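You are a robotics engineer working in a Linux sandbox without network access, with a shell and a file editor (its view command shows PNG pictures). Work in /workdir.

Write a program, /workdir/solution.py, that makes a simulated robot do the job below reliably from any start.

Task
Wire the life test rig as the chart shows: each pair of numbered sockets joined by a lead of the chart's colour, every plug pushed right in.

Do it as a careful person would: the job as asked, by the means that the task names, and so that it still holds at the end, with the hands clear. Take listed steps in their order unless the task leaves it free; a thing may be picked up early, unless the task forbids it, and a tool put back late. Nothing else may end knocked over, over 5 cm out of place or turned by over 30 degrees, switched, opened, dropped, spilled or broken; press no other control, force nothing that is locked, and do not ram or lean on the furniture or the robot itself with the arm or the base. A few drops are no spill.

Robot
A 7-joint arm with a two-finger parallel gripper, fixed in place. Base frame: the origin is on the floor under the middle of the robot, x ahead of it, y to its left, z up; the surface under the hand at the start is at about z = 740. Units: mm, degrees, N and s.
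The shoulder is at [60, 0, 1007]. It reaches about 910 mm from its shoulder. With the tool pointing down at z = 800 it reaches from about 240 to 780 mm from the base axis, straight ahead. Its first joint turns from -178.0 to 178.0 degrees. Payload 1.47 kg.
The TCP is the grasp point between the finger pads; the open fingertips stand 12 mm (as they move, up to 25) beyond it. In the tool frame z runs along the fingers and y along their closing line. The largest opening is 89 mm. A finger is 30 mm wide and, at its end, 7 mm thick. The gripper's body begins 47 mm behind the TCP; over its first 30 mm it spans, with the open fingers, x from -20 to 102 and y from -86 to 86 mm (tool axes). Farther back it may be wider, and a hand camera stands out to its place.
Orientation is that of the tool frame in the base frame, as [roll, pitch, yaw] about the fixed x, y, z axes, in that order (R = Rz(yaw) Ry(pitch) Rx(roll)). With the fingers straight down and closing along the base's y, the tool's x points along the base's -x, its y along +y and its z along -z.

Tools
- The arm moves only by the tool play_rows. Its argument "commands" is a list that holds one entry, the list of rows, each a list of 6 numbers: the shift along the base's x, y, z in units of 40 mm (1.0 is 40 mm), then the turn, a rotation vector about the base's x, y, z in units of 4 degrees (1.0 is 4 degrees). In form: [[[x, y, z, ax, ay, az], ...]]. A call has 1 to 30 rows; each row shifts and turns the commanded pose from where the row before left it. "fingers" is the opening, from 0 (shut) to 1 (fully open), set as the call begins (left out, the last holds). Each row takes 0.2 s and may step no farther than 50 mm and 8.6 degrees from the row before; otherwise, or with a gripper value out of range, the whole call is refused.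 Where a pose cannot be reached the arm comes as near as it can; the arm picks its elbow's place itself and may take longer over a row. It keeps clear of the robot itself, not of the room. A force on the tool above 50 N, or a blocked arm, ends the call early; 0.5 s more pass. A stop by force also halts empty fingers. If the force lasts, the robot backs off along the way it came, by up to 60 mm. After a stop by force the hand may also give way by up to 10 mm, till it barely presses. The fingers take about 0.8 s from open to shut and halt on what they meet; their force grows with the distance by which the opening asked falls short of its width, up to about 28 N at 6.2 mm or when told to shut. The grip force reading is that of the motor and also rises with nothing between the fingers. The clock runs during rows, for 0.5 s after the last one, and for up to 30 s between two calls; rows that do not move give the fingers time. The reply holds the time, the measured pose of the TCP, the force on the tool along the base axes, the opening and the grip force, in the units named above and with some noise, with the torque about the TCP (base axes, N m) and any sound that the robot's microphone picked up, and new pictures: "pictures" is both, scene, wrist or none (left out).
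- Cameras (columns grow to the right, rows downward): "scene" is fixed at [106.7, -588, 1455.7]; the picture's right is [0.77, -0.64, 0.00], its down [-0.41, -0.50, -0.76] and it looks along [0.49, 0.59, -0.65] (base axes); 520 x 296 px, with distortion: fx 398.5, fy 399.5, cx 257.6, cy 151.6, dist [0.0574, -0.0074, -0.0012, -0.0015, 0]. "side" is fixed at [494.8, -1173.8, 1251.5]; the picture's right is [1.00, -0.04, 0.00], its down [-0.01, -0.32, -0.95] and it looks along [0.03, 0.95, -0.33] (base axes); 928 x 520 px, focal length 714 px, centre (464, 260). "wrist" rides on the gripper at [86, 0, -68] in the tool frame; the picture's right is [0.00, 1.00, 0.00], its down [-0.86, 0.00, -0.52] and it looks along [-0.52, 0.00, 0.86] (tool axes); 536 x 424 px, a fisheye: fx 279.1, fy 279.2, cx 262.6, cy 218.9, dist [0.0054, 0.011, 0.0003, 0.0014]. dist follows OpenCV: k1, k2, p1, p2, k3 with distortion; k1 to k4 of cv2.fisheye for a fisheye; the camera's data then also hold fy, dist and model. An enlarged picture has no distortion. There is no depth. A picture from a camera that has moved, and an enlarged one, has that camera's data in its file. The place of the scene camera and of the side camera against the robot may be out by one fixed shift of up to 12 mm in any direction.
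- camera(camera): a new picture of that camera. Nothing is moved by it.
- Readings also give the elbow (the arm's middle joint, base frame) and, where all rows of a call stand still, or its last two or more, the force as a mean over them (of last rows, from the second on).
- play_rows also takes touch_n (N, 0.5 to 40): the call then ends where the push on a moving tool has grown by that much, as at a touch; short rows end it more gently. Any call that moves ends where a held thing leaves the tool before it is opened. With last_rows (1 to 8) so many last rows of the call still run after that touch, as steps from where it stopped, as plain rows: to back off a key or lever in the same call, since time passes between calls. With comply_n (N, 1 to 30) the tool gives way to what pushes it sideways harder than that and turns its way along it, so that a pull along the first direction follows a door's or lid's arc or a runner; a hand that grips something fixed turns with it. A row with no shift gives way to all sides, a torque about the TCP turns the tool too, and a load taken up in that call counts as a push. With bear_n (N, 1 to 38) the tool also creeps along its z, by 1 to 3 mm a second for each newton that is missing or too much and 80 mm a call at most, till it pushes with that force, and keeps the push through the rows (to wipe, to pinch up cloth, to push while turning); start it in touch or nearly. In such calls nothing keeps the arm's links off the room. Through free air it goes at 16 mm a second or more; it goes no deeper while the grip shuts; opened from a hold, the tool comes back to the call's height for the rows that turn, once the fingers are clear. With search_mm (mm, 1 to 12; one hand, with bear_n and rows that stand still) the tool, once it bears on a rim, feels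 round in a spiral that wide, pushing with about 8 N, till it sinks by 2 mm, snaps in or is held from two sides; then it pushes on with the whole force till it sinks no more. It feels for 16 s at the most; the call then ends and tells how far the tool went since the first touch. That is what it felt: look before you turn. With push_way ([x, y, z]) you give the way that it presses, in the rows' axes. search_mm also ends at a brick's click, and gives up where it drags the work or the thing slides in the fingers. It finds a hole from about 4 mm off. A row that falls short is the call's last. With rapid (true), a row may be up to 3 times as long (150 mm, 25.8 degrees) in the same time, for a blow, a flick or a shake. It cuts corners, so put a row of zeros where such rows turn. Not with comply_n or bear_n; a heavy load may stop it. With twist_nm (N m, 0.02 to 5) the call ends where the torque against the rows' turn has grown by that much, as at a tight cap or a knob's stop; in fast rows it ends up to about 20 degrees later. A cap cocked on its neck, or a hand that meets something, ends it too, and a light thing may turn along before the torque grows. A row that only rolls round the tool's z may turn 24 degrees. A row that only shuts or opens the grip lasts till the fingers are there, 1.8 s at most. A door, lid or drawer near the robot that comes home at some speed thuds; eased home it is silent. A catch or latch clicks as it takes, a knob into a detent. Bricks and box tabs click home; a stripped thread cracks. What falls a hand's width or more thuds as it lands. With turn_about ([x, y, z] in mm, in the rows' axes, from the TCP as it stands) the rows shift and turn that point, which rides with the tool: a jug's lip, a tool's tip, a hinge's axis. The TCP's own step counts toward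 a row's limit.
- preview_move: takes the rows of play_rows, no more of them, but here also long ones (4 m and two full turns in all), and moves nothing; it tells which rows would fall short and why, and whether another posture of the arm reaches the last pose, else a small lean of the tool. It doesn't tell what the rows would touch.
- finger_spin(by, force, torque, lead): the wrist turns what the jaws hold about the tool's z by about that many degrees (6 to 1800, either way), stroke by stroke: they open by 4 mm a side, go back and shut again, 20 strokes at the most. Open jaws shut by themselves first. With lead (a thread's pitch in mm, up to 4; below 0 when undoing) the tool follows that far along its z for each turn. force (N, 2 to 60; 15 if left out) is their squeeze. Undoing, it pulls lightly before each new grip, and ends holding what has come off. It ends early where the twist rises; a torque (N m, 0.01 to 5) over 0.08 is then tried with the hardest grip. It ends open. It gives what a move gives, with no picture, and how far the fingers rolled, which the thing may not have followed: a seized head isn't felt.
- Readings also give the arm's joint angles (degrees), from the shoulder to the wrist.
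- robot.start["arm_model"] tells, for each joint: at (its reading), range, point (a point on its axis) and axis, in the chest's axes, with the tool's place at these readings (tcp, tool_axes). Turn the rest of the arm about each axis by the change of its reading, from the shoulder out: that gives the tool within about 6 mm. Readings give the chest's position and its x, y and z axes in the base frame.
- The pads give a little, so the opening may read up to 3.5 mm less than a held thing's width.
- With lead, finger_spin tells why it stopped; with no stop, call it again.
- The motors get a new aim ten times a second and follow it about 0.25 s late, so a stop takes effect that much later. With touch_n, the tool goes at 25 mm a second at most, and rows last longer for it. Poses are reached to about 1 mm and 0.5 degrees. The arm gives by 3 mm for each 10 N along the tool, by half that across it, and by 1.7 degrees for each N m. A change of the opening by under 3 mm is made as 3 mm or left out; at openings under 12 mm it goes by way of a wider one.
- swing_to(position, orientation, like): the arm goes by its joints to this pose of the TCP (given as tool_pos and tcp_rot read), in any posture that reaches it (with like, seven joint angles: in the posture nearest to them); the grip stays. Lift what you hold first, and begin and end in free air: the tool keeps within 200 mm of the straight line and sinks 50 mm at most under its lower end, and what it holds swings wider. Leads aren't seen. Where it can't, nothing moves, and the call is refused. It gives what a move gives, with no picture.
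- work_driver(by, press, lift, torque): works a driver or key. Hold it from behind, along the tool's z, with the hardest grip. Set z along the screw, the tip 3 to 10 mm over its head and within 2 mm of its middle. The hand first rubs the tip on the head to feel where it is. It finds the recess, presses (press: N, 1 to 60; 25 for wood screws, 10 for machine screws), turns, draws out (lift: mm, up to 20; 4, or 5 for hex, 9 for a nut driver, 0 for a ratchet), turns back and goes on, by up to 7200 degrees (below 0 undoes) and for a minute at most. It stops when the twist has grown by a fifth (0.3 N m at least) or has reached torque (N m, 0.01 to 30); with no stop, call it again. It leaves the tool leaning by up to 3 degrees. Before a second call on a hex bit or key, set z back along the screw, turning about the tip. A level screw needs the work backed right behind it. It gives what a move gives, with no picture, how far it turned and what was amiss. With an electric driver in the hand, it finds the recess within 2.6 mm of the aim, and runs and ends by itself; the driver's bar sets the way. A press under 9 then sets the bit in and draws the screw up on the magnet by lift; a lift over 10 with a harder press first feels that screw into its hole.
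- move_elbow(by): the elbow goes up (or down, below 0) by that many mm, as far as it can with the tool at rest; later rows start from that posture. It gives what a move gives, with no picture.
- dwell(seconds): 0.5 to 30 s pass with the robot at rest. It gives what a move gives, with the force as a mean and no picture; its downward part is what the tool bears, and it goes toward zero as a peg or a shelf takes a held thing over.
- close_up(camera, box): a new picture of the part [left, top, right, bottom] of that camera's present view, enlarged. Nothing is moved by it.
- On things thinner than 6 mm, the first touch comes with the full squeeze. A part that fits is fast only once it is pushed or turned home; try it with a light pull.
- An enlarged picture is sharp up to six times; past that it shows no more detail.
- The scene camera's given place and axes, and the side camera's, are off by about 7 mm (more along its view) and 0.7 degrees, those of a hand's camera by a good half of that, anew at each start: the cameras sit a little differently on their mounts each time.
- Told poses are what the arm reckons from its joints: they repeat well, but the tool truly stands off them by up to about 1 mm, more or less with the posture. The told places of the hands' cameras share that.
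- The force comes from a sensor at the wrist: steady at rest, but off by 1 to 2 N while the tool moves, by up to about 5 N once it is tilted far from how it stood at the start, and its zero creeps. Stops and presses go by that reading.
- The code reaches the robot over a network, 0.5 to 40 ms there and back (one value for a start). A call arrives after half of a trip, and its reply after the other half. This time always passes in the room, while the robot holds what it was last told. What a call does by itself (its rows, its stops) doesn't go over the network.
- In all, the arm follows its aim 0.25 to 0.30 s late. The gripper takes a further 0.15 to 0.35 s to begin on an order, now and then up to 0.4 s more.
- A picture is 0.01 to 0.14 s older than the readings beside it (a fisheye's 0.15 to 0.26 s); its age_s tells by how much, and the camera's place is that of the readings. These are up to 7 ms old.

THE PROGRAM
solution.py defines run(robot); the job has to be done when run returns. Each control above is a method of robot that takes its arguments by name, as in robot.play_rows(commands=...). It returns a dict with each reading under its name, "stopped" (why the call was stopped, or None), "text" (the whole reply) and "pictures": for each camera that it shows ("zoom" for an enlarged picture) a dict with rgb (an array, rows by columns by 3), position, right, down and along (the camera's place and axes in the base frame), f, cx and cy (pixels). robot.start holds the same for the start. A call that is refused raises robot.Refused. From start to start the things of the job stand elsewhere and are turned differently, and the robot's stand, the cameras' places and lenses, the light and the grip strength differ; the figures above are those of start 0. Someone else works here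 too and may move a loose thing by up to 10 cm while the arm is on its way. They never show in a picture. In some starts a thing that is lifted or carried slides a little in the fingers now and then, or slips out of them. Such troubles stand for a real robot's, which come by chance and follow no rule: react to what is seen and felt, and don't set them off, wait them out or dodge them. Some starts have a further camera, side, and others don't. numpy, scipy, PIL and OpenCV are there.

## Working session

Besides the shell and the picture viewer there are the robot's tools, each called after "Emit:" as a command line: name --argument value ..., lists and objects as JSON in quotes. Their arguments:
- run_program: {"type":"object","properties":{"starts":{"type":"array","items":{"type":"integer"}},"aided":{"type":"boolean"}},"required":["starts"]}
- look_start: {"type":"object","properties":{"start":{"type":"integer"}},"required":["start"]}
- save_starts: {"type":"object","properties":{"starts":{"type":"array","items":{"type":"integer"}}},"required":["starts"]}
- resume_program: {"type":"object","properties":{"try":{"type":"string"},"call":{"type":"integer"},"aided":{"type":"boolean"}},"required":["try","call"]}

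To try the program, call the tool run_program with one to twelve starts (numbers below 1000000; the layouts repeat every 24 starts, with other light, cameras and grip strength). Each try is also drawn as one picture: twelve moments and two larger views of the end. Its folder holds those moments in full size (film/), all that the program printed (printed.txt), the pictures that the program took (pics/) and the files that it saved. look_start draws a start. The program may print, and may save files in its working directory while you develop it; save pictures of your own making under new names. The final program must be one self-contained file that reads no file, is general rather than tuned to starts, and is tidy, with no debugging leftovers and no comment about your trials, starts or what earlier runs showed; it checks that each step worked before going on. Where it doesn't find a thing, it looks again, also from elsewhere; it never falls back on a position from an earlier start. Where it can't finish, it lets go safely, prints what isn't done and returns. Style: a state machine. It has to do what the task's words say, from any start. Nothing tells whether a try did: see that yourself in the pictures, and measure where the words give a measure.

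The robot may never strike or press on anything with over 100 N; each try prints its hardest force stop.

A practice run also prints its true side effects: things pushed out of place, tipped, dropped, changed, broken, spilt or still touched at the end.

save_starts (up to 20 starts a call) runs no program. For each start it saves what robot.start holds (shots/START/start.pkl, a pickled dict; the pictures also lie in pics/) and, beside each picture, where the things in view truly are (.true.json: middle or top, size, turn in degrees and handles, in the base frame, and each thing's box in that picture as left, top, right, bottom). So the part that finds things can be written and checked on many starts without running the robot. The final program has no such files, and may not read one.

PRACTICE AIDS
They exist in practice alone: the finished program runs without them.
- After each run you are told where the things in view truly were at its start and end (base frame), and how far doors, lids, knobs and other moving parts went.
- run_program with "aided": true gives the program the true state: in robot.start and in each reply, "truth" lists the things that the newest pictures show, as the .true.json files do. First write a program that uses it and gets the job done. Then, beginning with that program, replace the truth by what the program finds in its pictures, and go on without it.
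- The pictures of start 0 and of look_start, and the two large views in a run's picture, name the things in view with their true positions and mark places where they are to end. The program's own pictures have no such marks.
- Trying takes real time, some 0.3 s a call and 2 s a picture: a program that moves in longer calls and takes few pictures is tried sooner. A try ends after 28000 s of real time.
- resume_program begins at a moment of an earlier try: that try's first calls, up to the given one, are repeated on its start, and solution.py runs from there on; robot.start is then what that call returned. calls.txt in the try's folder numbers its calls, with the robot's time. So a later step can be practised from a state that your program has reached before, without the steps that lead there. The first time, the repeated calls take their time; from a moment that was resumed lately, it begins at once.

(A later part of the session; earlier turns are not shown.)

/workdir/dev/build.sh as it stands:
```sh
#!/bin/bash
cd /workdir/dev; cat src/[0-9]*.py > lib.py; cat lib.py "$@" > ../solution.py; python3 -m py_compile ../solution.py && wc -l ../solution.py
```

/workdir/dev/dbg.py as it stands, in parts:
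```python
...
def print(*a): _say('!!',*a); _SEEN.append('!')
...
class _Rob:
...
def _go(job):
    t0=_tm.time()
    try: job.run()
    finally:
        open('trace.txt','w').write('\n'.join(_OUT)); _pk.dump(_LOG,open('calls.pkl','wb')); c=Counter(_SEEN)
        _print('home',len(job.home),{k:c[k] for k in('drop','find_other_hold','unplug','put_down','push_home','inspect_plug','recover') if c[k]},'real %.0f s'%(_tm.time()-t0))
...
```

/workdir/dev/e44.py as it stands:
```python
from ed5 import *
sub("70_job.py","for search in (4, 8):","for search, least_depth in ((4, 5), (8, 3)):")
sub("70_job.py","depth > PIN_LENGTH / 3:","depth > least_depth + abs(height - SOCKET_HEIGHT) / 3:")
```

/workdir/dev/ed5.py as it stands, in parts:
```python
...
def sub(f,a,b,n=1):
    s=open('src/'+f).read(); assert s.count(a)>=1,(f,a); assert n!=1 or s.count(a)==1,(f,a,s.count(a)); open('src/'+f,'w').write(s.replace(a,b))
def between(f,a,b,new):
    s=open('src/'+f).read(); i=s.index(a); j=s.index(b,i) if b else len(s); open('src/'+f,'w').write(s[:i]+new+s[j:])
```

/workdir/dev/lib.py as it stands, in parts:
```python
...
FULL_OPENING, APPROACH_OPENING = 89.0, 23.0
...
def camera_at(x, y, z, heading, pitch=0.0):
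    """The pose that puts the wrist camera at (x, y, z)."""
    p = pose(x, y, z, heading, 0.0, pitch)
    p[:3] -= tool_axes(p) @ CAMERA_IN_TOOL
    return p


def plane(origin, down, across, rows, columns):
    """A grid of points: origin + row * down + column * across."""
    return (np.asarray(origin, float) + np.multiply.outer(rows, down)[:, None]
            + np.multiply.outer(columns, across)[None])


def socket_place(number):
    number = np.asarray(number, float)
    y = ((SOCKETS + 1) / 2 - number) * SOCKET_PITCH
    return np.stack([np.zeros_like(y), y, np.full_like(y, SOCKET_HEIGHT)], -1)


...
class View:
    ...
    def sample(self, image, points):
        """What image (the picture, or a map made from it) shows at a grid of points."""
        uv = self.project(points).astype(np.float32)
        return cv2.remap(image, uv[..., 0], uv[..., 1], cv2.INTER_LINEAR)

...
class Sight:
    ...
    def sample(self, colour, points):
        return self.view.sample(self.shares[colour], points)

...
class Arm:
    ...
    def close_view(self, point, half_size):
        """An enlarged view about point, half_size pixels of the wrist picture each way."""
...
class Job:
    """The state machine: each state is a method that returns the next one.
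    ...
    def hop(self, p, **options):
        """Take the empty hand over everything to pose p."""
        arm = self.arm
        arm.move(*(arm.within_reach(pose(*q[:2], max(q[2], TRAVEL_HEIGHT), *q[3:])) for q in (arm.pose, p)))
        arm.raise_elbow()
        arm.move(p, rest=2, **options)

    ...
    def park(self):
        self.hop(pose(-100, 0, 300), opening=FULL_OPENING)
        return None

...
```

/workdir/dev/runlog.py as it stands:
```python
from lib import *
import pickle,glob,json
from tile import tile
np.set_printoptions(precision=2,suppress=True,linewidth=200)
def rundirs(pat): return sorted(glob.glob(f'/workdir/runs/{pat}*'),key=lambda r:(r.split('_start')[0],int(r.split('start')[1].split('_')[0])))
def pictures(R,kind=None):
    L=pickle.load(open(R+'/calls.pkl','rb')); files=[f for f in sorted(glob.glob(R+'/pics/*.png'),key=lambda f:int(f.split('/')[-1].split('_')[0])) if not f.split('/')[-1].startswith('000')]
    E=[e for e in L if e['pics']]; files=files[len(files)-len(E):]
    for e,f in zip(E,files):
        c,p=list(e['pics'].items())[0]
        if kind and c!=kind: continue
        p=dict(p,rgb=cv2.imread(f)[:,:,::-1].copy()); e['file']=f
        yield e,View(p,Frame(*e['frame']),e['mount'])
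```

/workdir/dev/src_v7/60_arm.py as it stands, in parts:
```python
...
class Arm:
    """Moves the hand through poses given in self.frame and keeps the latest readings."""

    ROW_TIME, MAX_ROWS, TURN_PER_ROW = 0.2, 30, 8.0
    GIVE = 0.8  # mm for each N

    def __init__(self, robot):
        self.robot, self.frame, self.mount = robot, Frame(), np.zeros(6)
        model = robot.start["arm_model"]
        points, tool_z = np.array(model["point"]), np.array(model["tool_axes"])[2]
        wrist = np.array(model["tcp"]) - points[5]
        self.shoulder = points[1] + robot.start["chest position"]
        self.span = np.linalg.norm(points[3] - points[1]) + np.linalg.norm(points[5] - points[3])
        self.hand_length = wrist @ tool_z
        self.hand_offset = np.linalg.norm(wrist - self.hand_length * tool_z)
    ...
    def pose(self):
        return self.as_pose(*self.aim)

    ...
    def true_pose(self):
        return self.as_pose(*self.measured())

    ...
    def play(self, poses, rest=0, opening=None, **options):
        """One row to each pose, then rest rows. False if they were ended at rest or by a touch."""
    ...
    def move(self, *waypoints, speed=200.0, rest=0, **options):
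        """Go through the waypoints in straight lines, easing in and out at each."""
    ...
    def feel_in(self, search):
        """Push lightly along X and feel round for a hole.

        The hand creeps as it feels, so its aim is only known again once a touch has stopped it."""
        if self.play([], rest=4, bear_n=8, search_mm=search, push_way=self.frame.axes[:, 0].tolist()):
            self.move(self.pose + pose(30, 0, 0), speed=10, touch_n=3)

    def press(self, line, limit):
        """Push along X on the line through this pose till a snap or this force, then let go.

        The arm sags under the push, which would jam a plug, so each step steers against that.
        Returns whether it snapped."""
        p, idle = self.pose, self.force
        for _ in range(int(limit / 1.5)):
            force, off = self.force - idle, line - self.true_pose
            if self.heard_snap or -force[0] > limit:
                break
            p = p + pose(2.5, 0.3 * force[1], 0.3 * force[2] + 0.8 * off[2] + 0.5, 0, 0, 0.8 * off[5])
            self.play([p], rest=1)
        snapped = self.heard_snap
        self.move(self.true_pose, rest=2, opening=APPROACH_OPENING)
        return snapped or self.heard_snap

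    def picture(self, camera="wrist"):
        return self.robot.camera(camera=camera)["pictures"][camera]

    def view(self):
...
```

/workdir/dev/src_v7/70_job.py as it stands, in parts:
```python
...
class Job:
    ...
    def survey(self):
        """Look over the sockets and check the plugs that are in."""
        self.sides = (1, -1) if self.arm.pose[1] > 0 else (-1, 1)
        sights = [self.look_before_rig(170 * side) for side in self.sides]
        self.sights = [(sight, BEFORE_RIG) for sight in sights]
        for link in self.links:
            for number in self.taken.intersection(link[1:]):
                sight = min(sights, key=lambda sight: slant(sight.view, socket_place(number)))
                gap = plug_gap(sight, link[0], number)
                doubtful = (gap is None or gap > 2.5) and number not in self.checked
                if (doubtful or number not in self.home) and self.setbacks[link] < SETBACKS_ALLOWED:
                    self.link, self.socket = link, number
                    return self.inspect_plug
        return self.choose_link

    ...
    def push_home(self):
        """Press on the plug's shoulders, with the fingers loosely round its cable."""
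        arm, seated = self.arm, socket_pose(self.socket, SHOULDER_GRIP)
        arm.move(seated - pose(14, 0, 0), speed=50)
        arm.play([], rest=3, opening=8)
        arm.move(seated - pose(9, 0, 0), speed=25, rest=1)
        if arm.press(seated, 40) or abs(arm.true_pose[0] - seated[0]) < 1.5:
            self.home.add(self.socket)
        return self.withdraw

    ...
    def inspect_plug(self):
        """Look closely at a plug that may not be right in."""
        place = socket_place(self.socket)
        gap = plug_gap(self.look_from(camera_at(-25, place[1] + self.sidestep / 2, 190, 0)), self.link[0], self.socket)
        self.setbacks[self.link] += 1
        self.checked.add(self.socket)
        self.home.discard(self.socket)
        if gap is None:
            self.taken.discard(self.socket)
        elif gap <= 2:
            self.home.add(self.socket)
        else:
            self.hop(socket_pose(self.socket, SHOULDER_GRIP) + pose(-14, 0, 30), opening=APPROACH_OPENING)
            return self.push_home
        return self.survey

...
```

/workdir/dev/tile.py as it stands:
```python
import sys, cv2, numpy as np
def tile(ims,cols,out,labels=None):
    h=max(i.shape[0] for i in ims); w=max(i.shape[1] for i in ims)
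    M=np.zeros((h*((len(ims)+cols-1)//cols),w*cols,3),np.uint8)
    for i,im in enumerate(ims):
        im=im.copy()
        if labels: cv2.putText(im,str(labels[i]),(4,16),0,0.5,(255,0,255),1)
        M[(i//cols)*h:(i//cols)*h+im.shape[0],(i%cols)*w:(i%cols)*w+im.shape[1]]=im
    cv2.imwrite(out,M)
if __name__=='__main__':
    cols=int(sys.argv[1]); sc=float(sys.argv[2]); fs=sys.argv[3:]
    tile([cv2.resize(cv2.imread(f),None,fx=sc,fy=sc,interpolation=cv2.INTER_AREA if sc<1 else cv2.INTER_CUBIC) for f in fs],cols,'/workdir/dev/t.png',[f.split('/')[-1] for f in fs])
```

Emit:
resume_program --try "039_start6090" --call 492 --aided true

```text
start 6090: the program ran to its end; ended at 1114 s after 106 calls; force stops 0; side effects: none; picture: runs/040_start6090/film.png
truly, at the start (base frame, mm): red test lead middle [617.0, 434.0, 743.0]; red plug middle [605.0, 333.0, 746.0], turned -174.0 degrees; red plug middle [651.0, 338.0, 746.0], turned -174.0 degrees; red test lead middle [709.0, -86.0, 743.0]; red plug middle [682.0, 12.0, 746.0], turned 2.0 degrees; red plug middle [728.0, 14.0, 746.0], turned 2.0 degrees; red test lead middle [562.0, -318.0, 743.0]; red plug middle [571.0, -217.0, 746.0], turned -18.0 degrees; red plug middle [615.0, -231.0, 746.0], turned -18.0 degrees; yellow test lead middle [718.0, 396.0, 743.0]; yellow plug middle [683.0, 300.0, 746.0], turned 173.0 degrees; yellow plug middle [728.0, 295.0, 746.0], turned 173.0 degrees; yellow test lead middle [606.0, -165.0, 743.0]; yellow plug middle [583.0, -66.0, 746.0], turned 0.0 degrees; yellow plug middle [629.0, -66.0, 746.0], turned 0.0 degrees; yellow test lead middle [704.0, -315.0, 743.0]
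truly, at the end (base frame, mm): red test lead middle [397.0, 220.0, 751.0]; red plug middle [465.0, 122.0, 762.0], turned -94.0 degrees; red test lead middle [362.0, 25.0, 749.0]; red plug middle [461.0, 80.0, 762.0], turned -95.0 degrees; red plug middle [451.0, -45.0, 762.0], turned -95.0 degrees; red test lead middle [349.0, -142.0, 750.0]; red plug middle [448.0, -87.0, 762.0], turned -94.0 degrees; red plug middle [437.0, -212.0, 762.0], turned -96.0 degrees; yellow test lead middle [341.0, -205.0, 748.0]; yellow plug middle [434.0, -254.0, 762.0], turned -95.0 degrees; yellow plug middle [441.0, -171.0, 762.0], turned -95.0 degrees; yellow test lead middle [356.0, -60.0, 749.0]; yellow plug middle [454.0, -3.0, 762.0], turned -94.0 degrees; yellow plug middle [444.0, -129.0, 762.0], turned -95.0 degrees; yellow test lead middle [369.0, 108.0, 749.0]; yellow plug middle [468.0, 164.0, 762.0], turned -94.0 degrees
before 3 gap 1.5 [array([ -8. , 230.4,  22. ])]
-3.1/1 -1.5/3 -1.3/7 -1.3/10 0.2/11 0.3/16 0.3/20 0.4/23 0.3/28 0.5/30 0.5/34 1.1/1
after 3 gap 0.0 [array([ -6. , 230.6,  22. ])]
before 7 gap 0.0 [array([-6.6, 62. , 22. ])]
-2.9/1 -0.1/1 0.1/5 0.3/7 0.4/12 0.4/17 0.3/21 0.4/22 0.4/28 0.6/29 0.5/35 0.9/1
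after 7 gap 0.0 [array([-6.6, 62. , 22. ])]
before 12 gap 1.5 [array([  -8.8, -147.9,   22. ])]
-2.7/1 -1.4/3 -1.2/7 -1.1/12 -1.0/15 -1.0/18 0.2/19 0.2/24 0.2/27 0.3/31 1.3/0
after 12 gap 0.0 [array([  -6.8, -147.7,   22. ])]
before 15 gap 0.0 [array([  -7.8, -273.2,   22. ])]
-2.7/1 -0.6/0 0.4/4 0.4/8 0.4/11 0.6/15 0.6/18 0.6/23 0.6/26 0.8/29 0.8/34 1.6/0
after 15 gap 0.0 [array([  -7.8, -273.2,   22. ])]
```

```bash
cd /workdir/dev; cat > e45.py <<'EOF'
from ed5 import *
between("60_arm.py","    def press(self, line, limit):","    def picture(",'''    def press(self, line, limit):
        """Push along X on the line through this pose, up to this force, then let go.

        The arm sags under the push, which would jam a plug, so each step steers against that.
        A plug snaps just short of its seat: returns whether it then bore more than had moved it."""
        p, idle, hardest, enough = self.pose, self.force, self.LIGHT_PUSH, np.inf
        for _ in range(int(limit / 1.5)):
            force, off = self.force - idle, line - self.true_pose
            if self.heard_snap:
                enough = hardest + 7
            hardest = max(hardest, -force[0])
            if hardest > min(enough, limit):
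                break
            p = p + pose(2.5, 0.3 * force[1], 0.3 * force[2] + 0.8 * off[2] + 0.5, 0, 0, 0.8 * off[5])
            self.play([p], rest=1)
        self.move(self.true_pose, rest=2, opening=APPROACH_OPENING)
        return hardest > enough

''')
sub("60_arm.py","    GIVE = 0.8  # mm for each N\n","    GIVE = 0.8  # mm for each N\n    LIGHT_PUSH = 8\n")
sub("60_arm.py","bear_n=8,","bear_n=self.LIGHT_PUSH,")
sub("70_job.py","abs(arm.true_pose[0] - seated[0]) < 1.5:","-1 < arm.true_pose[0] - seated[0] < 3:")
sub("70_job.py","gap > 2.5)","gap > 1.5)")
sub("70_job.py","elif gap <= 2:","elif gap <= 1:")
EOF
python3 e45.py; ./build.sh dbg.py
```

```text
1354 ../solution.py
```

View /workdir/runs/040_start6090/deep.png

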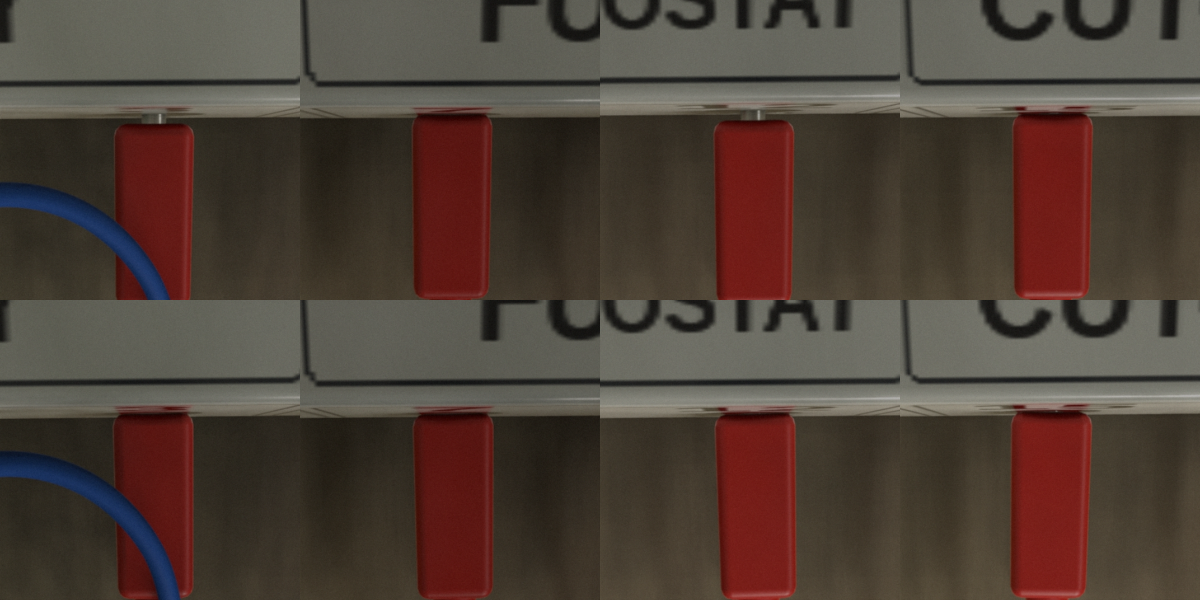

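```bash
cd /workdir/dev; cat > t_end.py <<'EOF'

def run(robot):
    rob=_Rob(robot); job=Job(rob); rob.job=job; _go(job); arm=job.arm; ims=[]
    for n in range(1,17):
        s=socket_place(n)
        if n%2: job.hop(camera_at(-3,s[1]-21,175,0,12),opening=40)
        v=arm.close_view(s-[8,0,0],45)
        ims.append(v.sample(v.rgb,plane(s,[-1,0,0],[0,-1,0],np.arange(-5,8,.25),np.arange(-10,10,.25)))[:,:,::-1])
    job.park()
    cv2.imwrite('seats.png',np.hstack(ims))
EOF
./build.sh dbg.py t_end.py
```

```text
1364 ../solution.py
```

Emit:
run_program --starts '[7011,7012,7015,7016,7017,7019,7021,7022,7024,7027,7028,7031]'

```text
start 7011: the program ran to its end; ended at 1120 s after 612 calls; force stops 0; side effects: none; picture: runs/041_start7011/film.png
truly, at the start (base frame, mm): red test lead middle [567.0, 423.0, 744.0]; red plug middle [580.0, 321.0, 746.0], turned -160.0 degrees; red plug middle [623.0, 338.0, 747.0], turned -160.0 degrees; red test lead middle [705.0, -141.0, 743.0]; red plug middle [687.0, -41.0, 746.0], turned -3.0 degrees; red plug middle [733.0, -43.0, 746.0], turned -3.0 degrees; red test lead middle [648.0, -309.0, 743.0]; red plug middle [607.0, -216.0, 746.0], turned 11.0 degrees; red plug middle [652.0, -207.0, 746.0], turned 11.0 degrees; yellow test lead middle [607.0, 354.0, 743.0]; yellow plug middle [611.0, 251.0, 746.0], turned -165.0 degrees; yellow plug middle [655.0, 264.0, 746.0], turned -165.0 degrees; yellow test lead middle [579.0, -144.0, 743.0]; yellow plug middle [587.0, -40.0, 746.0], turned -25.0 degrees; yellow plug middle [629.0, -60.0, 746.0], turned -25.0 degrees; yellow test lead middle [699.0, -370.0, 744.0]
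truly, at the end (base frame, mm): red test lead middle [378.0, 162.0, 748.0]; red plug middle [448.0, 246.0, 762.0], turned -87.0 degrees; red plug middle [456.0, 78.0, 762.0], turned -87.0 degrees; red test lead middle [375.0, -200.0, 750.0]; red plug middle [466.0, -132.0, 762.0], turned -87.0 degrees; red plug middle [473.0, -258.0, 762.0], turned -87.0 degrees; red test lead middle [368.0, -32.0, 750.0]; red plug middle [458.0, 36.0, 762.0], turned -87.0 degrees; red plug middle [464.0, -90.0, 762.0], turned -87.0 degrees; yellow test lead middle [363.0, 52.0, 751.0]; yellow plug middle [460.0, -6.0, 762.0], turned -87.0 degrees; yellow plug middle [454.0, 120.0, 762.0], turned -87.0 degrees; yellow test lead middle [378.0, -270.0, 748.0]; yellow plug middle [471.0, -216.0, 762.0], turned -87.0 degrees; yellow plug middle [475.0, -300.0, 762.0], turned -87.0 degrees; yellow test lead middle [371.0, -117.0, 749.0]
home 16 {'push_home': 1, 'inspect_plug': 1, 'recover': 1} real 1768 s

start 7012: the program ran to its end; ended at 1054 s after 577 calls; force stops 0; side effects: none; picture: runs/041_start7012/film.png
truly, at the start (base frame, mm): red test lead middle [600.0, 362.0, 743.0]; red plug middle [603.0, 260.0, 746.0], turned -165.0 degrees; red plug middle [647.0, 271.0, 746.0], turned -165.0 degrees; red test lead middle [731.0, -181.0, 743.0]; red plug middle [679.0, -93.0, 746.0], turned 18.0 degrees; red plug middle [722.0, -79.0, 746.0], turned 18.0 degrees; red test lead middle [647.0, -328.0, 743.0]; red plug middle [580.0, -252.0, 746.0], turned 28.0 degrees; red plug middle [620.0, -230.0, 746.0], turned 28.0 degrees; yellow test lead middle [703.0, 404.0, 743.0]; yellow plug middle [701.0, 302.0, 746.0], turned -168.0 degrees; yellow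 plug middle [746.0, 312.0, 746.0], turned -168.0 degrees; yellow test lead middle [605.0, -158.0, 743.0]; yellow plug middle [593.0, -57.0, 746.0], turned -6.0 degrees; yellow plug middle [638.0, -62.0, 746.0], turned -6.0 degrees; yellow test lead middle [691.0, -344.0, 744.0]
truly, at the end (base frame, mm): red test lead middle [381.0, 170.0, 752.0]; red plug middle [456.0, 242.0, 762.0], turned -90.0 degrees; red plug middle [456.0, 74.0, 762.0], turned -90.0 degrees; red test lead middle [361.0, -31.0, 749.0]; red plug middle [456.0, 32.0, 762.0], turned -90.0 degrees; red plug middle [455.0, -94.0, 762.0], turned -90.0 degrees; red test lead middle [361.0, -199.0, 749.0]; red plug middle [455.0, -136.0, 762.0], turned -90.0 degrees; red plug middle [455.0, -262.0, 762.0], turned -90.0 degrees; yellow test lead middle [362.0, 50.0, 749.0]; yellow plug middle [456.0, -10.0, 762.0], turned -90.0 degrees; yellow plug middle [456.0, 116.0, 762.0], turned -90.0 degrees; yellow test lead middle [362.0, -116.0, 749.0]; yellow plug middle [456.0, -52.0, 762.0], turned -90.0 degrees; yellow plug middle [455.0, -178.0, 762.0], turned -90.0 degrees; yellow test lead middle [358.0, -260.0, 748.0]
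home 16 {} real 1697 s

start 7015: the program crashed; ended at 1140 s after 617 calls; force stops 0; side effects: none; picture: runs/041_start7015/film.png
truly, at the start (base frame, mm): red test lead middle [606.0, 364.0, 743.0]; red plug middle [585.0, 267.0, 746.0], turned 174.0 degrees; red plug middle [631.0, 263.0, 746.0], turned 175.0 degrees; red test lead middle [601.0, -190.0, 743.0]; red plug middle [564.0, -92.0, 746.0], turned -1.0 degrees; red plug middle [610.0, -93.0, 746.0], turned -1.0 degrees; red test lead middle [578.0, -350.0, 743.0]; red plug middle [588.0, -249.0, 746.0], turned -19.0 degrees; red plug middle [632.0, -263.0, 746.0], turned -18.0 degrees; yellow test lead middle [550.0, 445.0, 743.0]; yellow plug middle [560.0, 343.0, 746.0], turned -161.0 degrees; yellow plug middle [604.0, 358.0, 747.0], turned -161.0 degrees; yellow test lead middle [610.0, -112.0, 743.0]; yellow plug middle [589.0, -13.0, 746.0], turned -1.0 degrees; yellow plug middle [635.0, -13.0, 746.0], turned -1.0 degrees; yellow test lead middle [747.0, -316.0, 743.0]
truly, at the end (base frame, mm): red test lead middle [363.0, 163.0, 751.0]; red plug middle [441.0, 246.0, 762.0], turned -89.0 degrees; red plug middle [444.0, 78.0, 762.0], turned -89.0 degrees; red test lead middle [355.0, -202.0, 750.0]; red plug middle [447.0, -132.0, 762.0], turned -89.0 degrees; red plug middle [449.0, -258.0, 762.0], turned -89.0 degrees; red test lead middle [352.0, -29.0, 750.0]; red plug middle [444.0, 36.0, 762.0], turned -89.0 degrees; red plug middle [446.0, -90.0, 762.0], turned -89.0 degrees; yellow test lead middle [350.0, 53.0, 749.0]; yellow plug middle [445.0, -6.0, 762.0], turned -89.0 degrees; yellow plug middle [443.0, 120.0, 762.0], turned -89.0 degrees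; yellow test lead middle [353.0, -113.0, 749.0]; yellow plug middle [446.0, -48.0, 762.0], turned -89.0 degrees; yellow plug middle [448.0, -174.0, 762.0], turned -89.0 degrees; yellow test lead middle [352.0, -258.0, 749.0]
home 16 {'push_home': 3, 'inspect_plug': 1, 'recover': 1} real 1878 s
Traceback (most recent call last):
  File "solution.py", line 1360, in run
    if n%2: job.hop(camera_at(-3,s[1]-21,175,0,12),opening=40)
            ~~~~~~~^^^^^^^^^^^^^^^^^^^^^^^^^^^^^^^^^^^^^^^^^^^
  File "solution.py", line 900, in hop
    arm.raise_elbow()
    ~~~~~~~~~~~~~~~^^
  File "solution.py", line 809, in raise_elbow
    self.swing(self.pose)
    ~~~~~~~~~~^^^^^^^^^^^
  File "solution.py", line 799, in swing
    self.reply = self.robot.swing_to(
                 ~~~~~~~~~~~~~~~~~~~^
  File "solution.py", line 1310, in g
    r=f(**kw); s.n+=1; j=s.job
Refused: it found no way there; nothing moved

start 7016: the program ran to its end; ended at 1091 s after 553 calls; force stops 0; side effects: none; picture: runs/041_start7016/film.png
truly, at the start (base frame, mm): red test lead middle [729.0, 359.0, 743.0]; red plug middle [653.0, 295.0, 746.0], turned 145.0 degrees; red plug middle [687.0, 263.0, 746.0], turned 146.0 degrees; red test lead middle [670.0, -196.0, 743.0]; red plug middle [698.0, -97.0, 746.0], turned -29.0 degrees; red plug middle [738.0, -120.0, 746.0], turned -29.0 degrees; red test lead middle [590.0, -357.0, 743.0]; red plug middle [592.0, -255.0, 746.0], turned -14.0 degrees; red plug middle [636.0, -266.0, 746.0], turned -14.0 degrees; yellow test lead middle [762.0, 365.0, 744.0]; yellow plug middle [731.0, 268.0, 747.0], turned 176.0 degrees; yellow plug middle [777.0, 264.0, 746.0], turned 176.0 degrees; yellow test lead middle [605.0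, -201.0, 744.0]; yellow plug middle [593.0, -105.0, 746.0], turned -2.0 degrees; yellow plug middle [639.0, -107.0, 746.0], turned -2.0 degrees; yellow test lead middle [812.0, -323.0, 743.0]
truly, at the end (base frame, mm): red test lead middle [424.0, 197.0, 748.0]; red plug middle [503.0, 266.0, 762.0], turned -95.0 degrees; red plug middle [490.0, 98.0, 762.0], turned -94.0 degrees; red test lead middle [388.0, 1.0, 749.0]; red plug middle [487.0, 57.0, 762.0], turned -94.0 degrees; red plug middle [477.0, -69.0, 762.0], turned -95.0 degrees; red test lead middle [375.0, -167.0, 750.0]; red plug middle [474.0, -111.0, 762.0], turned -94.0 degrees; red plug middle [464.0, -236.0, 762.0], turned -95.0 degrees; yellow test lead middle [368.0, -230.0, 749.0]; yellow plug middle [461.0, -278.0, 762.0], turned -95.0 degrees; yellow plug middle [467.0, -195.0, 762.0], turned -94.0 degrees; yellow test lead middle [383.0, -81.0, 749.0]; yellow plug middle [480.0, -27.0, 762.0], turned -94.0 degrees; yellow plug middle [471.0, -153.0, 762.0], turned -95.0 degrees; yellow test lead middle [416.0, 108.0, 756.0]
home 16 {} real 1729 s

start 7017: the program ran to its end; ended at 1063 s after 561 calls; force stops 0; side effects: none; picture: runs/041_start7017/film.png
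truly, at the start (base frame, mm): red test lead middle [624.0, 382.0, 743.0]; red plug middle [612.0, 281.0, 746.0], turned -174.0 degrees; red plug middle [658.0, 286.0, 746.0], turned -174.0 degrees; red test lead middle [714.0, -181.0, 743.0]; red plug middle [690.0, -81.0, 746.0], turned 0.0 degrees; red plug middle [736.0, -81.0, 746.0], turned 0.0 degrees; red test lead middle [568.0, -351.0, 743.0]; red plug middle [586.0, -251.0, 746.0], turned -24.0 degrees; red plug middle [628.0, -269.0, 746.0], turned -24.0 degrees; yellow test lead middle [697.0, 341.0, 743.0]; yellow plug middle [720.0, 241.0, 746.0], turned -154.0 degrees; yellow plug middle [761.0, 261.0, 746.0], turned -154.0 degrees; yellow test lead middle [591.0, -179.0, 743.0]; yellow plug middle [575.0, -78.0, 746.0], turned -4.0 degrees; yellow plug middle [621.0, -82.0, 746.0], turned -4.0 degrees; yellow test lead middle [743.0, -405.0, 743.0]
truly, at the end (base frame, mm): red test lead middle [410.0, 165.0, 751.0]; red plug middle [490.0, 231.0, 762.0], turned -95.0 degrees; red plug middle [474.0, 64.0, 762.0], turned -95.0 degrees; red test lead middle [371.0, -33.0, 749.0]; red plug middle [471.0, 22.0, 762.0], turned -95.0 degrees; red plug middle [459.0, -103.0, 762.0], turned -95.0 degrees; red test lead middle [356.0, -199.0, 750.0]; red plug middle [455.0, -145.0, 762.0], turned -95.0 degrees; red plug middle [443.0, -270.0, 762.0], turned -96.0 degrees; yellow test lead middle [347.0, -262.0, 749.0]; yellow plug middle [439.0, -312.0, 762.0], turned -95.0 degrees; yellow plug middle [447.0, -229.0, 762.0], turned -95.0 degrees; yellow test lead middle [363.0, -116.0, 749.0]; yellow plug middle [463.0, -61.0, 762.0], turned -95.0 degrees; yellow plug middle [451.0, -187.0, 762.0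], turned -95.0 degrees; yellow test lead middle [378.0, 51.0, 749.0]
home 16 {} real 1680 s

start 7019: the program ran to its end; ended at 1076 s after 573 calls; force stops 0; side effects: none; picture: runs/041_start7019/film.png
truly, at the start (base frame, mm): red test lead middle [704.0, -135.0, 743.0]; red plug middle [645.0, -221.0, 746.0], turned 165.0 degrees; red plug middle [690.0, -233.0, 746.0], turned 165.0 degrees; red test lead middle [407.0, -602.0, 743.0]; red plug middle [462.0, -515.0, 746.0], turned -45.0 degrees; red plug middle [494.0, -548.0, 746.0], turned -45.0 degrees; red test lead middle [201.0, -667.0, 743.0]; red plug middle [254.0, -580.0, 746.0], turned -44.0 degrees; red plug middle [287.0, -612.0, 746.0], turned -44.0 degrees; yellow test lead middle [804.0, -199.0, 743.0]; yellow plug middle [733.0, -273.0, 746.0], turned 149.0 degrees; yellow plug middle [773.0, -296.0, 746.0], turned 149.0 degrees; yellow test lead middle [305.0, -560.0, 743.0]; yellow plug middle [367.0, -487.0, 746.0], turned -73.0 degrees; yellow plug middle [380.0, -531.0, 746.0], turned -73.0 degrees; yellow test lead middle [290.0, -749.0, 743.0]
truly, at the end (base frame, mm): red test lead middle [430.0, -148.0, 751.0]; red plug middle [534.0, -155.0, 762.0], turned -138.0 degrees; red plug middle [409.0, -267.0, 762.0], turned -138.0 degrees; red test lead middle [268.0, -268.0, 749.0]; red plug middle [378.0, -296.0, 762.0], turned -138.0 degrees; red plug middle [284.0, -380.0, 762.0], turned -138.0 degrees; red test lead middle [143.0, -381.0, 750.0]; red plug middle [253.0, -408.0, 762.0], turned -138.0 degrees; red plug middle [159.0, -492.0, 762.0], turned -138.0 degrees; yellow test lead middle [94.0, -421.0, 748.0]; yellow plug middle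 [128.0, -520.0, 762.0], turned -138.0 degrees; yellow plug middle [190.0, -464.0, 762.0], turned -138.0 degrees; yellow test lead middle [197.0, -344.0, 749.0]; yellow plug middle [315.0, -352.0, 762.0], turned -138.0 degrees; yellow plug middle [222.0, -436.0, 762.0], turned -138.0 degrees; yellow test lead middle [330.0, -212.0, 749.0]
home 16 {} real 1702 s

start 7021: the program ran to its end; ended at 1100 s after 606 calls; force stops 0; side effects: none; picture: runs/041_start7021/film.png
truly, at the start (base frame, mm): red test lead middle [597.0, 453.0, 743.0]; red plug middle [648.0, 364.0, 746.0], turned -164.0 degrees; red test lead middle [722.0, -78.0, 743.0]; red plug middle [714.0, 25.0, 746.0], turned -11.0 degrees; red plug middle [759.0, 16.0, 746.0], turned -11.0 degrees; red test lead middle [653.0, -281.0, 743.0]; red plug middle [629.0, -182.0, 746.0], turned 1.0 degrees; red plug middle [675.0, -182.0, 746.0], turned 1.0 degrees; yellow test lead middle [741.0, 417.0, 743.0]; yellow plug middle [698.0, 323.0, 746.0], turned 169.0 degrees; yellow plug middle [744.0, 314.0, 746.0], turned 169.0 degrees; yellow test lead middle [650.0, -134.0, 743.0]; yellow plug middle [645.0, -44.0, 746.0], turned -2.0 degrees; yellow plug middle [691.0, -46.0, 746.0], turned -2.0 degrees; yellow test lead middle [738.0, -315.0, 743.0]; yellow plug middle [725.0, -214.0, 746.0], turned -6.0 degrees
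truly, at the end (base frame, mm): red test lead middle [413.0, 210.0, 749.0]; red plug middle [491.0, 286.0, 762.0], turned -91.0 degrees; red plug middle [488.0, 118.0, 762.0], turned -91.0 degrees; red test lead middle [392.0, 13.0, 749.0]; red plug middle [487.0, 76.0, 762.0], turned -91.0 degrees; red plug middle [485.0, -50.0, 762.0], turned -91.0 degrees; red test lead middle [390.0, -155.0, 750.0]; red plug middle [484.0, -92.0, 762.0], turned -91.0 degrees; red plug middle [482.0, -218.0, 762.0], turned -91.0 degrees; yellow test lead middle [386.0, -217.0, 748.0]; yellow plug middle [482.0, -260.0, 762.0], turned -91.0 degrees; yellow plug middle [483.0, -176.0, 762.0], turned -91.0 degrees; yellow test lead middle [394.0, -65.0, 750.0]; yellow plug middle [486.0, -8.0, 762.0], turned -91.0 degrees; yellow plug middle [484.0, -134.0, 762.0], turned -91.0 degrees; yellow test lead middle [433.0, 108.0, 752.0]
home 16 {'push_home': 2} real 1728 s

start 7022: the program ran to its end; ended at 1066 s after 567 calls; force stops 0; side effects: none; picture: runs/041_start7022/film.png
truly, at the start (base frame, mm): red test lead middle [108.0, 750.0, 744.0]; red plug middle [186.0, 683.0, 747.0], turned -118.0 degrees; red plug middle [206.0, 724.0, 746.0], turned -120.0 degrees; red test lead middle [611.0, 435.0, 743.0]; red plug middle [517.0, 477.0, 746.0], turned 53.0 degrees; red plug middle [545.0, 514.0, 746.0], turned 53.0 degrees; red test lead middle [705.0, 250.0, 743.0]; red plug middle [604.0, 263.0, 746.0], turned 70.0 degrees; red plug middle [620.0, 306.0, 746.0], turned 70.0 degrees; yellow test lead middle [162.0, 705.0, 743.0]; yellow plug middle [218.0, 619.0, 746.0], turned -133.0 degrees; yellow plug middle [250.0, 652.0, 746.0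], turned -134.0 degrees; yellow test lead middle [517.0, 390.0, 743.0]; yellow plug middle [421.0, 424.0, 746.0], turned 58.0 degrees; yellow plug middle [445.0, 463.0, 746.0], turned 58.0 degrees; yellow test lead middle [769.0, 301.0, 743.0]
truly, at the end (base frame, mm): red test lead middle [141.0, 428.0, 748.0]; red plug middle [139.0, 539.0, 762.0], turned -44.0 degrees; red plug middle [259.0, 422.0, 762.0], turned -44.0 degrees; red test lead middle [269.0, 281.0, 748.0]; red plug middle [289.0, 392.0, 762.0], turned -44.0 degrees; red plug middle [379.0, 304.0, 762.0], turned -45.0 degrees; red test lead middle [390.0, 163.0, 749.0]; red plug middle [409.0, 275.0, 762.0], turned -44.0 degrees; red plug middle [499.0, 187.0, 762.0], turned -45.0 degrees; yellow test lead middle [206.0, 362.0, 753.0]; yellow plug middle [229.0, 451.0, 762.0], turned -44.0 degrees; yellow plug middle [319.0, 363.0, 762.0], turned -44.0 degrees; yellow test lead middle [431.0, 118.0, 749.0]; yellow plug middle [469.0, 216.0, 762.0], turned -45.0 degrees; yellow plug middle [529.0, 157.0, 762.0], turned -44.0 degrees; yellow test lead middle [356.0, 261.0, 751.0]
home 16 {} real 1687 s

start 7024: the program ran to its end; ended at 1095 s after 580 calls; force stops 0; side effects: none; picture: runs/041_start7024/film.png
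truly, at the start (base frame, mm): red test lead middle [743.0, -261.0, 744.0]; red plug middle [644.0, -288.0, 746.0], turned 118.0 degrees; red plug middle [666.0, -328.0, 747.0], turned 118.0 degrees; red test lead middle [412.0, -600.0, 743.0]; red plug middle [493.0, -539.0, 746.0], turned -66.0 degrees; red plug middle [512.0, -581.0, 746.0], turned -66.0 degrees; red test lead middle [230.0, -727.0, 744.0]; red plug middle [241.0, -640.0, 746.0], turned -30.0 degrees; red plug middle [298.0, -635.0, 747.0], turned -32.0 degrees; yellow test lead middle [758.0, -299.0, 743.0]; yellow plug middle [685.0, -372.0, 746.0], turned 148.0 degrees; yellow plug middle [725.0, -395.0, 746.0], turned 148.0 degrees; yellow test lead middle [352.0, -522.0, 743.0]; yellow plug middle [433.0, -460.0, 746.0], turned -65.0 degrees; yellow plug middle [452.0, -502.0, 746.0], turned -65.0 degrees; yellow test lead middle [253.0, -734.0, 743.0]
truly, at the end (base frame, mm): red test lead middle [445.0, -192.0, 749.0]; red plug middle [551.0, -200.0, 762.0], turned -140.0 degrees; red plug middle [421.0, -307.0, 762.0], turned -140.0 degrees; red test lead middle [282.0, -301.0, 748.0]; red plug middle [389.0, -334.0, 762.0], turned -140.0 degrees; red plug middle [292.0, -414.0, 762.0], turned -140.0 degrees; red test lead middle [151.0, -410.0, 749.0]; red plug middle [260.0, -441.0, 762.0], turned -140.0 degrees; red plug middle [162.0, -521.0, 762.0], turned -141.0 degrees; yellow test lead middle [343.0, -250.0, 751.0]; yellow plug middle [357.0, -361.0, 762.0], turned -141.0 degrees; yellow plug middle [454.0, -281.0, 762.0], turned -140.0 degrees; yellow test lead middle [102.0, -446.0, 749.0]; yellow plug middle [195.0, -495.0, 762.0], turned -140.0 degrees; yellow plug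 middle [130.0, -548.0, 762.0], turned -140.0 degrees; yellow test lead middle [250.0, -384.0, 751.0]
home 16 {'push_home': 1} real 1712 s

start 7027: the program ran to its end; ended at 1130 s after 608 calls; force stops 0; side effects: none; picture: runs/041_start7027/film.png
truly, at the start (base frame, mm): red test lead middle [588.0, 467.0, 743.0]; red plug middle [573.0, 366.0, 746.0], turned -175.0 degrees; red plug middle [619.0, 370.0, 746.0], turned -175.0 degrees; red test lead middle [696.0, -173.0, 743.0]; red plug middle [667.0, -75.0, 747.0], turned 4.0 degrees; red plug middle [713.0, -72.0, 746.0], turned 3.0 degrees; red test lead middle [609.0, -259.0, 743.0]; red plug middle [598.0, -158.0, 746.0], turned -7.0 degrees; red plug middle [644.0, -163.0, 746.0], turned -7.0 degrees; yellow test lead middle [654.0, 413.0, 743.0]; yellow plug middle [664.0, 311.0, 746.0], turned -161.0 degrees; yellow plug middle [708.0, 326.0, 746.0], turned -161.0 degrees; yellow test lead middle [621.0, -118.0, 743.0]; yellow plug middle [582.0, -45.0, 746.0], turned 22.0 degrees; yellow plug middle [625.0, -28.0, 746.0], turned 22.0 degrees; yellow test lead middle [711.0, -270.0, 743.0]
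truly, at the end (base frame, mm): red test lead middle [367.0, 217.0, 749.0]; red plug middle [441.0, 299.0, 762.0], turned -87.0 degrees; red plug middle [449.0, 131.0, 762.0], turned -87.0 degrees; red test lead middle [360.0, 22.0, 750.0]; red plug middle [451.0, 89.0, 762.0], turned -87.0 degrees; red plug middle [457.0, -37.0, 762.0], turned -87.0 degrees; red test lead middle [369.0, -146.0, 750.0]; red plug middle [460.0, -78.0, 762.0], turned -87.0 degrees; red plug middle [466.0, -204.0, 762.0], turned -87.0 degrees; yellow test lead middle [369.0, -209.0, 749.0]; yellow plug middle [468.0, -246.0, 762.0], turned -87.0 degrees; yellow plug middle [464.0, -162.0, 762.0], turned -87.0 degrees; yellow test lead middle [366.0, 115.0, 750.0]; yellow plug middle [447.0, 173.0, 762.0], turned -87.0 degrees; yellow plug middle [453.0, 47.0, 762.0], turned -87.0 degrees; yellow test lead middle [365.0, -64.0, 750.0]
home 16 {'push_home': 2} real 1756 s

start 7028: the program ran to its end; ended at 1057 s after 563 calls; force stops 0; side effects: none; picture: runs/041_start7028/film.png
truly, at the start (base frame, mm): red test lead middle [558.0, 502.0, 743.0]; red plug middle [598.0, 408.0, 746.0], turned -142.0 degrees; red plug middle [634.0, 436.0, 746.0], turned -142.0 degrees; red test lead middle [710.0, -37.0, 743.0]; red plug middle [688.0, 63.0, 746.0], turned -1.0 degrees; red plug middle [734.0, 62.0, 746.0], turned -1.0 degrees; red test lead middle [658.0, -200.0, 743.0]; red plug middle [618.0, -106.0, 746.0], turned 10.0 degrees; red plug middle [664.0, -98.0, 746.0], turned 10.0 degrees; yellow test lead middle [706.0, 495.0, 743.0]; yellow plug middle [678.0, 396.0, 746.0], turned 177.0 degrees; yellow plug middle [724.0, 394.0, 746.0],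 turned 177.0 degrees; yellow test lead middle [623.0, -54.0, 743.0]; yellow plug middle [594.0, 39.0, 746.0], turned -7.0 degrees; yellow plug middle [639.0, 33.0, 746.0], turned -7.0 degrees; yellow test lead middle [780.0, -217.0, 743.0]
truly, at the end (base frame, mm): red test lead middle [386.0, 279.0, 750.0]; red plug middle [459.0, 354.0, 762.0], turned -89.0 degrees; red plug middle [463.0, 186.0, 762.0], turned -89.0 degrees; red test lead middle [372.0, 79.0, 749.0]; red plug middle [464.0, 144.0, 762.0], turned -89.0 degrees; red plug middle [467.0, 18.0, 762.0], turned -89.0 degrees; red test lead middle [376.0, -90.0, 750.0]; red plug middle [468.0, -24.0, 762.0], turned -89.0 degrees; red plug middle [471.0, -150.0, 762.0], turned -89.0 degrees; yellow test lead middle [370.0, 160.0, 749.0]; yellow plug middle [465.0, 102.0, 762.0], turned -89.0 degrees; yellow plug middle [462.0, 228.0, 762.0], turned -89.0 degrees; yellow test lead middle [380.0, -18.0, 749.0]; yellow plug middle [466.0, 60.0, 762.0], turned -89.0 degrees; yellow plug middle [469.0, -66.0, 762.0], turned -89.0 degrees; yellow test lead middle [375.0, -150.0, 748.0]
home 16 {} real 1679 s

start 7031: the program ran to its end; ended at 1119 s after 608 calls; force stops 0; side effects: none; picture: runs/041_start7031/film.png
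truly, at the start (base frame, mm): red test lead middle [667.0, -183.0, 743.0]; red plug middle [601.0, -261.0, 746.0], turned 155.0 degrees; red plug middle [643.0, -281.0, 746.0], turned 155.0 degrees; red test lead middle [313.0, -614.0, 743.0]; red plug middle [381.0, -534.0, 746.0], turned -60.0 degrees; red plug middle [404.0, -574.0, 746.0], turned -60.0 degrees; red test lead middle [157.0, -654.0, 743.0]; red plug middle [244.0, -597.0, 746.0], turned -75.0 degrees; red plug middle [255.0, -641.0, 746.0], turned -75.0 degrees; yellow test lead middle [752.0, -259.0, 743.0]; yellow plug middle [664.0, -311.0, 746.0], turned 134.0 degrees; yellow plug middle [696.0, -344.0, 746.0], turned 134.0 degrees; yellow test lead middle [372.0, -551.0, 743.0]; yellow plug middle [417.0, -465.0, 746.0], turned -32.0 degrees; yellow plug middle [456.0, -489.0, 746.0], turned -32.0 degrees; yellow test lead middle [289.0, -773.0, 743.0]
truly, at the end (base frame, mm): red test lead middle [283.0, -293.0, 750.0]; red plug middle [367.0, -312.0, 762.0], turned -137.0 degrees; red plug middle [276.0, -399.0, 762.0], turned -136.0 degrees; red test lead middle [395.0, -163.0, 749.0]; red plug middle [519.0, -167.0, 762.0], turned -136.0 degrees; red plug middle [398.0, -283.0, 762.0], turned -136.0 degrees; red test lead middle [132.0, -409.0, 749.0]; red plug middle [246.0, -428.0, 762.0], turned -136.0 degrees; red plug middle [155.0, -516.0, 762.0], turned -136.0 degrees; yellow test lead middle [88.0, -446.0, 749.0]; yellow plug middle [125.0, -545.0, 762.0], turned -136.0 degrees; yellow plug middle [186.0, -487.0, 762.0], turned -136.0 degrees; yellow test lead middle [322.0, -227.0, 749.0]; yellow plug middle [428.0, -254.0, 762.0], turned -136.0 degrees; yellow plug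 middle [337.0, -341.0, 762.0], turned -136.0 degrees; yellow test lead middle [233.0, -373.0, 752.0]
home 16 {'push_home': 2} real 1776 s
```

```bash
cd /workdir/dev; ./build.sh; cp -r src src_v8; grep -h -B3 -A5 '!!' ../runs/041_start7011/trace.txt ../runs/041_start7015/trace.txt | grep -v -e 'All leads' -e park | cut -c1-170; python3 - <<'EOF'
from runlog import *
import re
ims=[cv2.imread(f) for f in sorted(glob.glob('../runs/041_*/seats.png'))]; cv2.imwrite('t.png',np.vstack(ims))
g=[]
for R in rundirs('041'):
    l=[x for x in open(R+'/trace.txt') if 'survey gaps' in x][-1]; g+=re.findall(r'\d+:(\S+)',l)
print(sorted(Counter(g).items()))
EOF
```

```text
1295 ../solution.py
#362-375 t=726 insert 9 at [-2.1 -0.2 -1.   0.1  1.2 -0. ] Fmax -30 J [ 30 -31 -12]
   #396 in row 2: the arm was blocked (hand on something outside); the | None  [-1.9, -0.2, 1.8]
#376-396 t=748 push_home 9 at [-0.   0.5  0.7 -0.2  0.  -0.7] Fmax -37
!! push_home: stopped in row 2: the arm was blocked (hand on something outside); the commanded pose is now the measured one
#397-398 t=752 recover 
#399-405 t=762 survey gaps 8:0.0 9:0.0 10:-0.5 11:0.0 12:0.0 13:0.0 14:0.0 15:0.0 16:0.0
#406-408 t=766 inspect_plug gaps 9:0.0
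#409-414 t=774 survey gaps 3:0.5 7:0.5 8:0.5 9:0.5 10:0.5 11:1.0 12:0.5 13:0.5 14:0.5 15:0.5 16:0.0
#415-414 t=774 choose_link ('yellow', 6, 9) plug [154.2 238. ] h=-77 d=1.3 clut=0 top=False roll=0.0
--
#565-571 t=1074 survey gaps 1:-0.5 2:0.0 3:0.5 4:-0.5 5:0.0 6:0.0 7:0.5 8:0.5 9:0.0 10:-0.5 11:0.5 12:0.0 13:-0.5 14:0.0 15:0.5 16:0.0
#572-571 t=1074 choose_link 
--
#223-236 t=440 insert 10 at [-1.2 -0.2  0.  -0.3  0.4 -0.3] Fmax -29 J [-10   3  -8]
   #257 in row 2: the arm was blocked (hand on something outside); the | None  [-2.9, -0.3, 1.3]
#237-257 t=462 push_home 10 at [-0.3  0.3  0.9 -0.5  0.6 -0.5] Fmax -39
!! push_home: stopped in row 2: the arm was blocked (hand on something outside); the commanded pose is now the measured one
#258-259 t=467 recover 
#260-266 t=477 survey gaps 10:0.5 12:0.0 14:0.0 15:0.0 16:0.0
#267-269 t=481 inspect_plug gaps 10:0.0
#270-275 t=489 survey gaps 10:1.0 12:1.0 13:1.0 14:1.0 15:1.0 16:1.0
#276-282 t=500 choose_link ('red', 8, 11) plug [ 171.7 -290. ] h=70 d=0.7 clut=0 top=True roll=0.0
--
#590-596 t=1117 survey gaps 1:-0.5 2:0.5 3:0.0 4:-0.5 5:0.0 6:0.0 7:0.5 8:0.5 9:0.5 10:0.5 11:0.5 12:0.5 13:0.5 14:0.5 15:0.5 16:0.0
#597-596 t=1117 choose_link 
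[('-0.5', 28), ('-1.0', 1), ('0.0', 64), ('0.5', 80), ('1.0', 19)]
```

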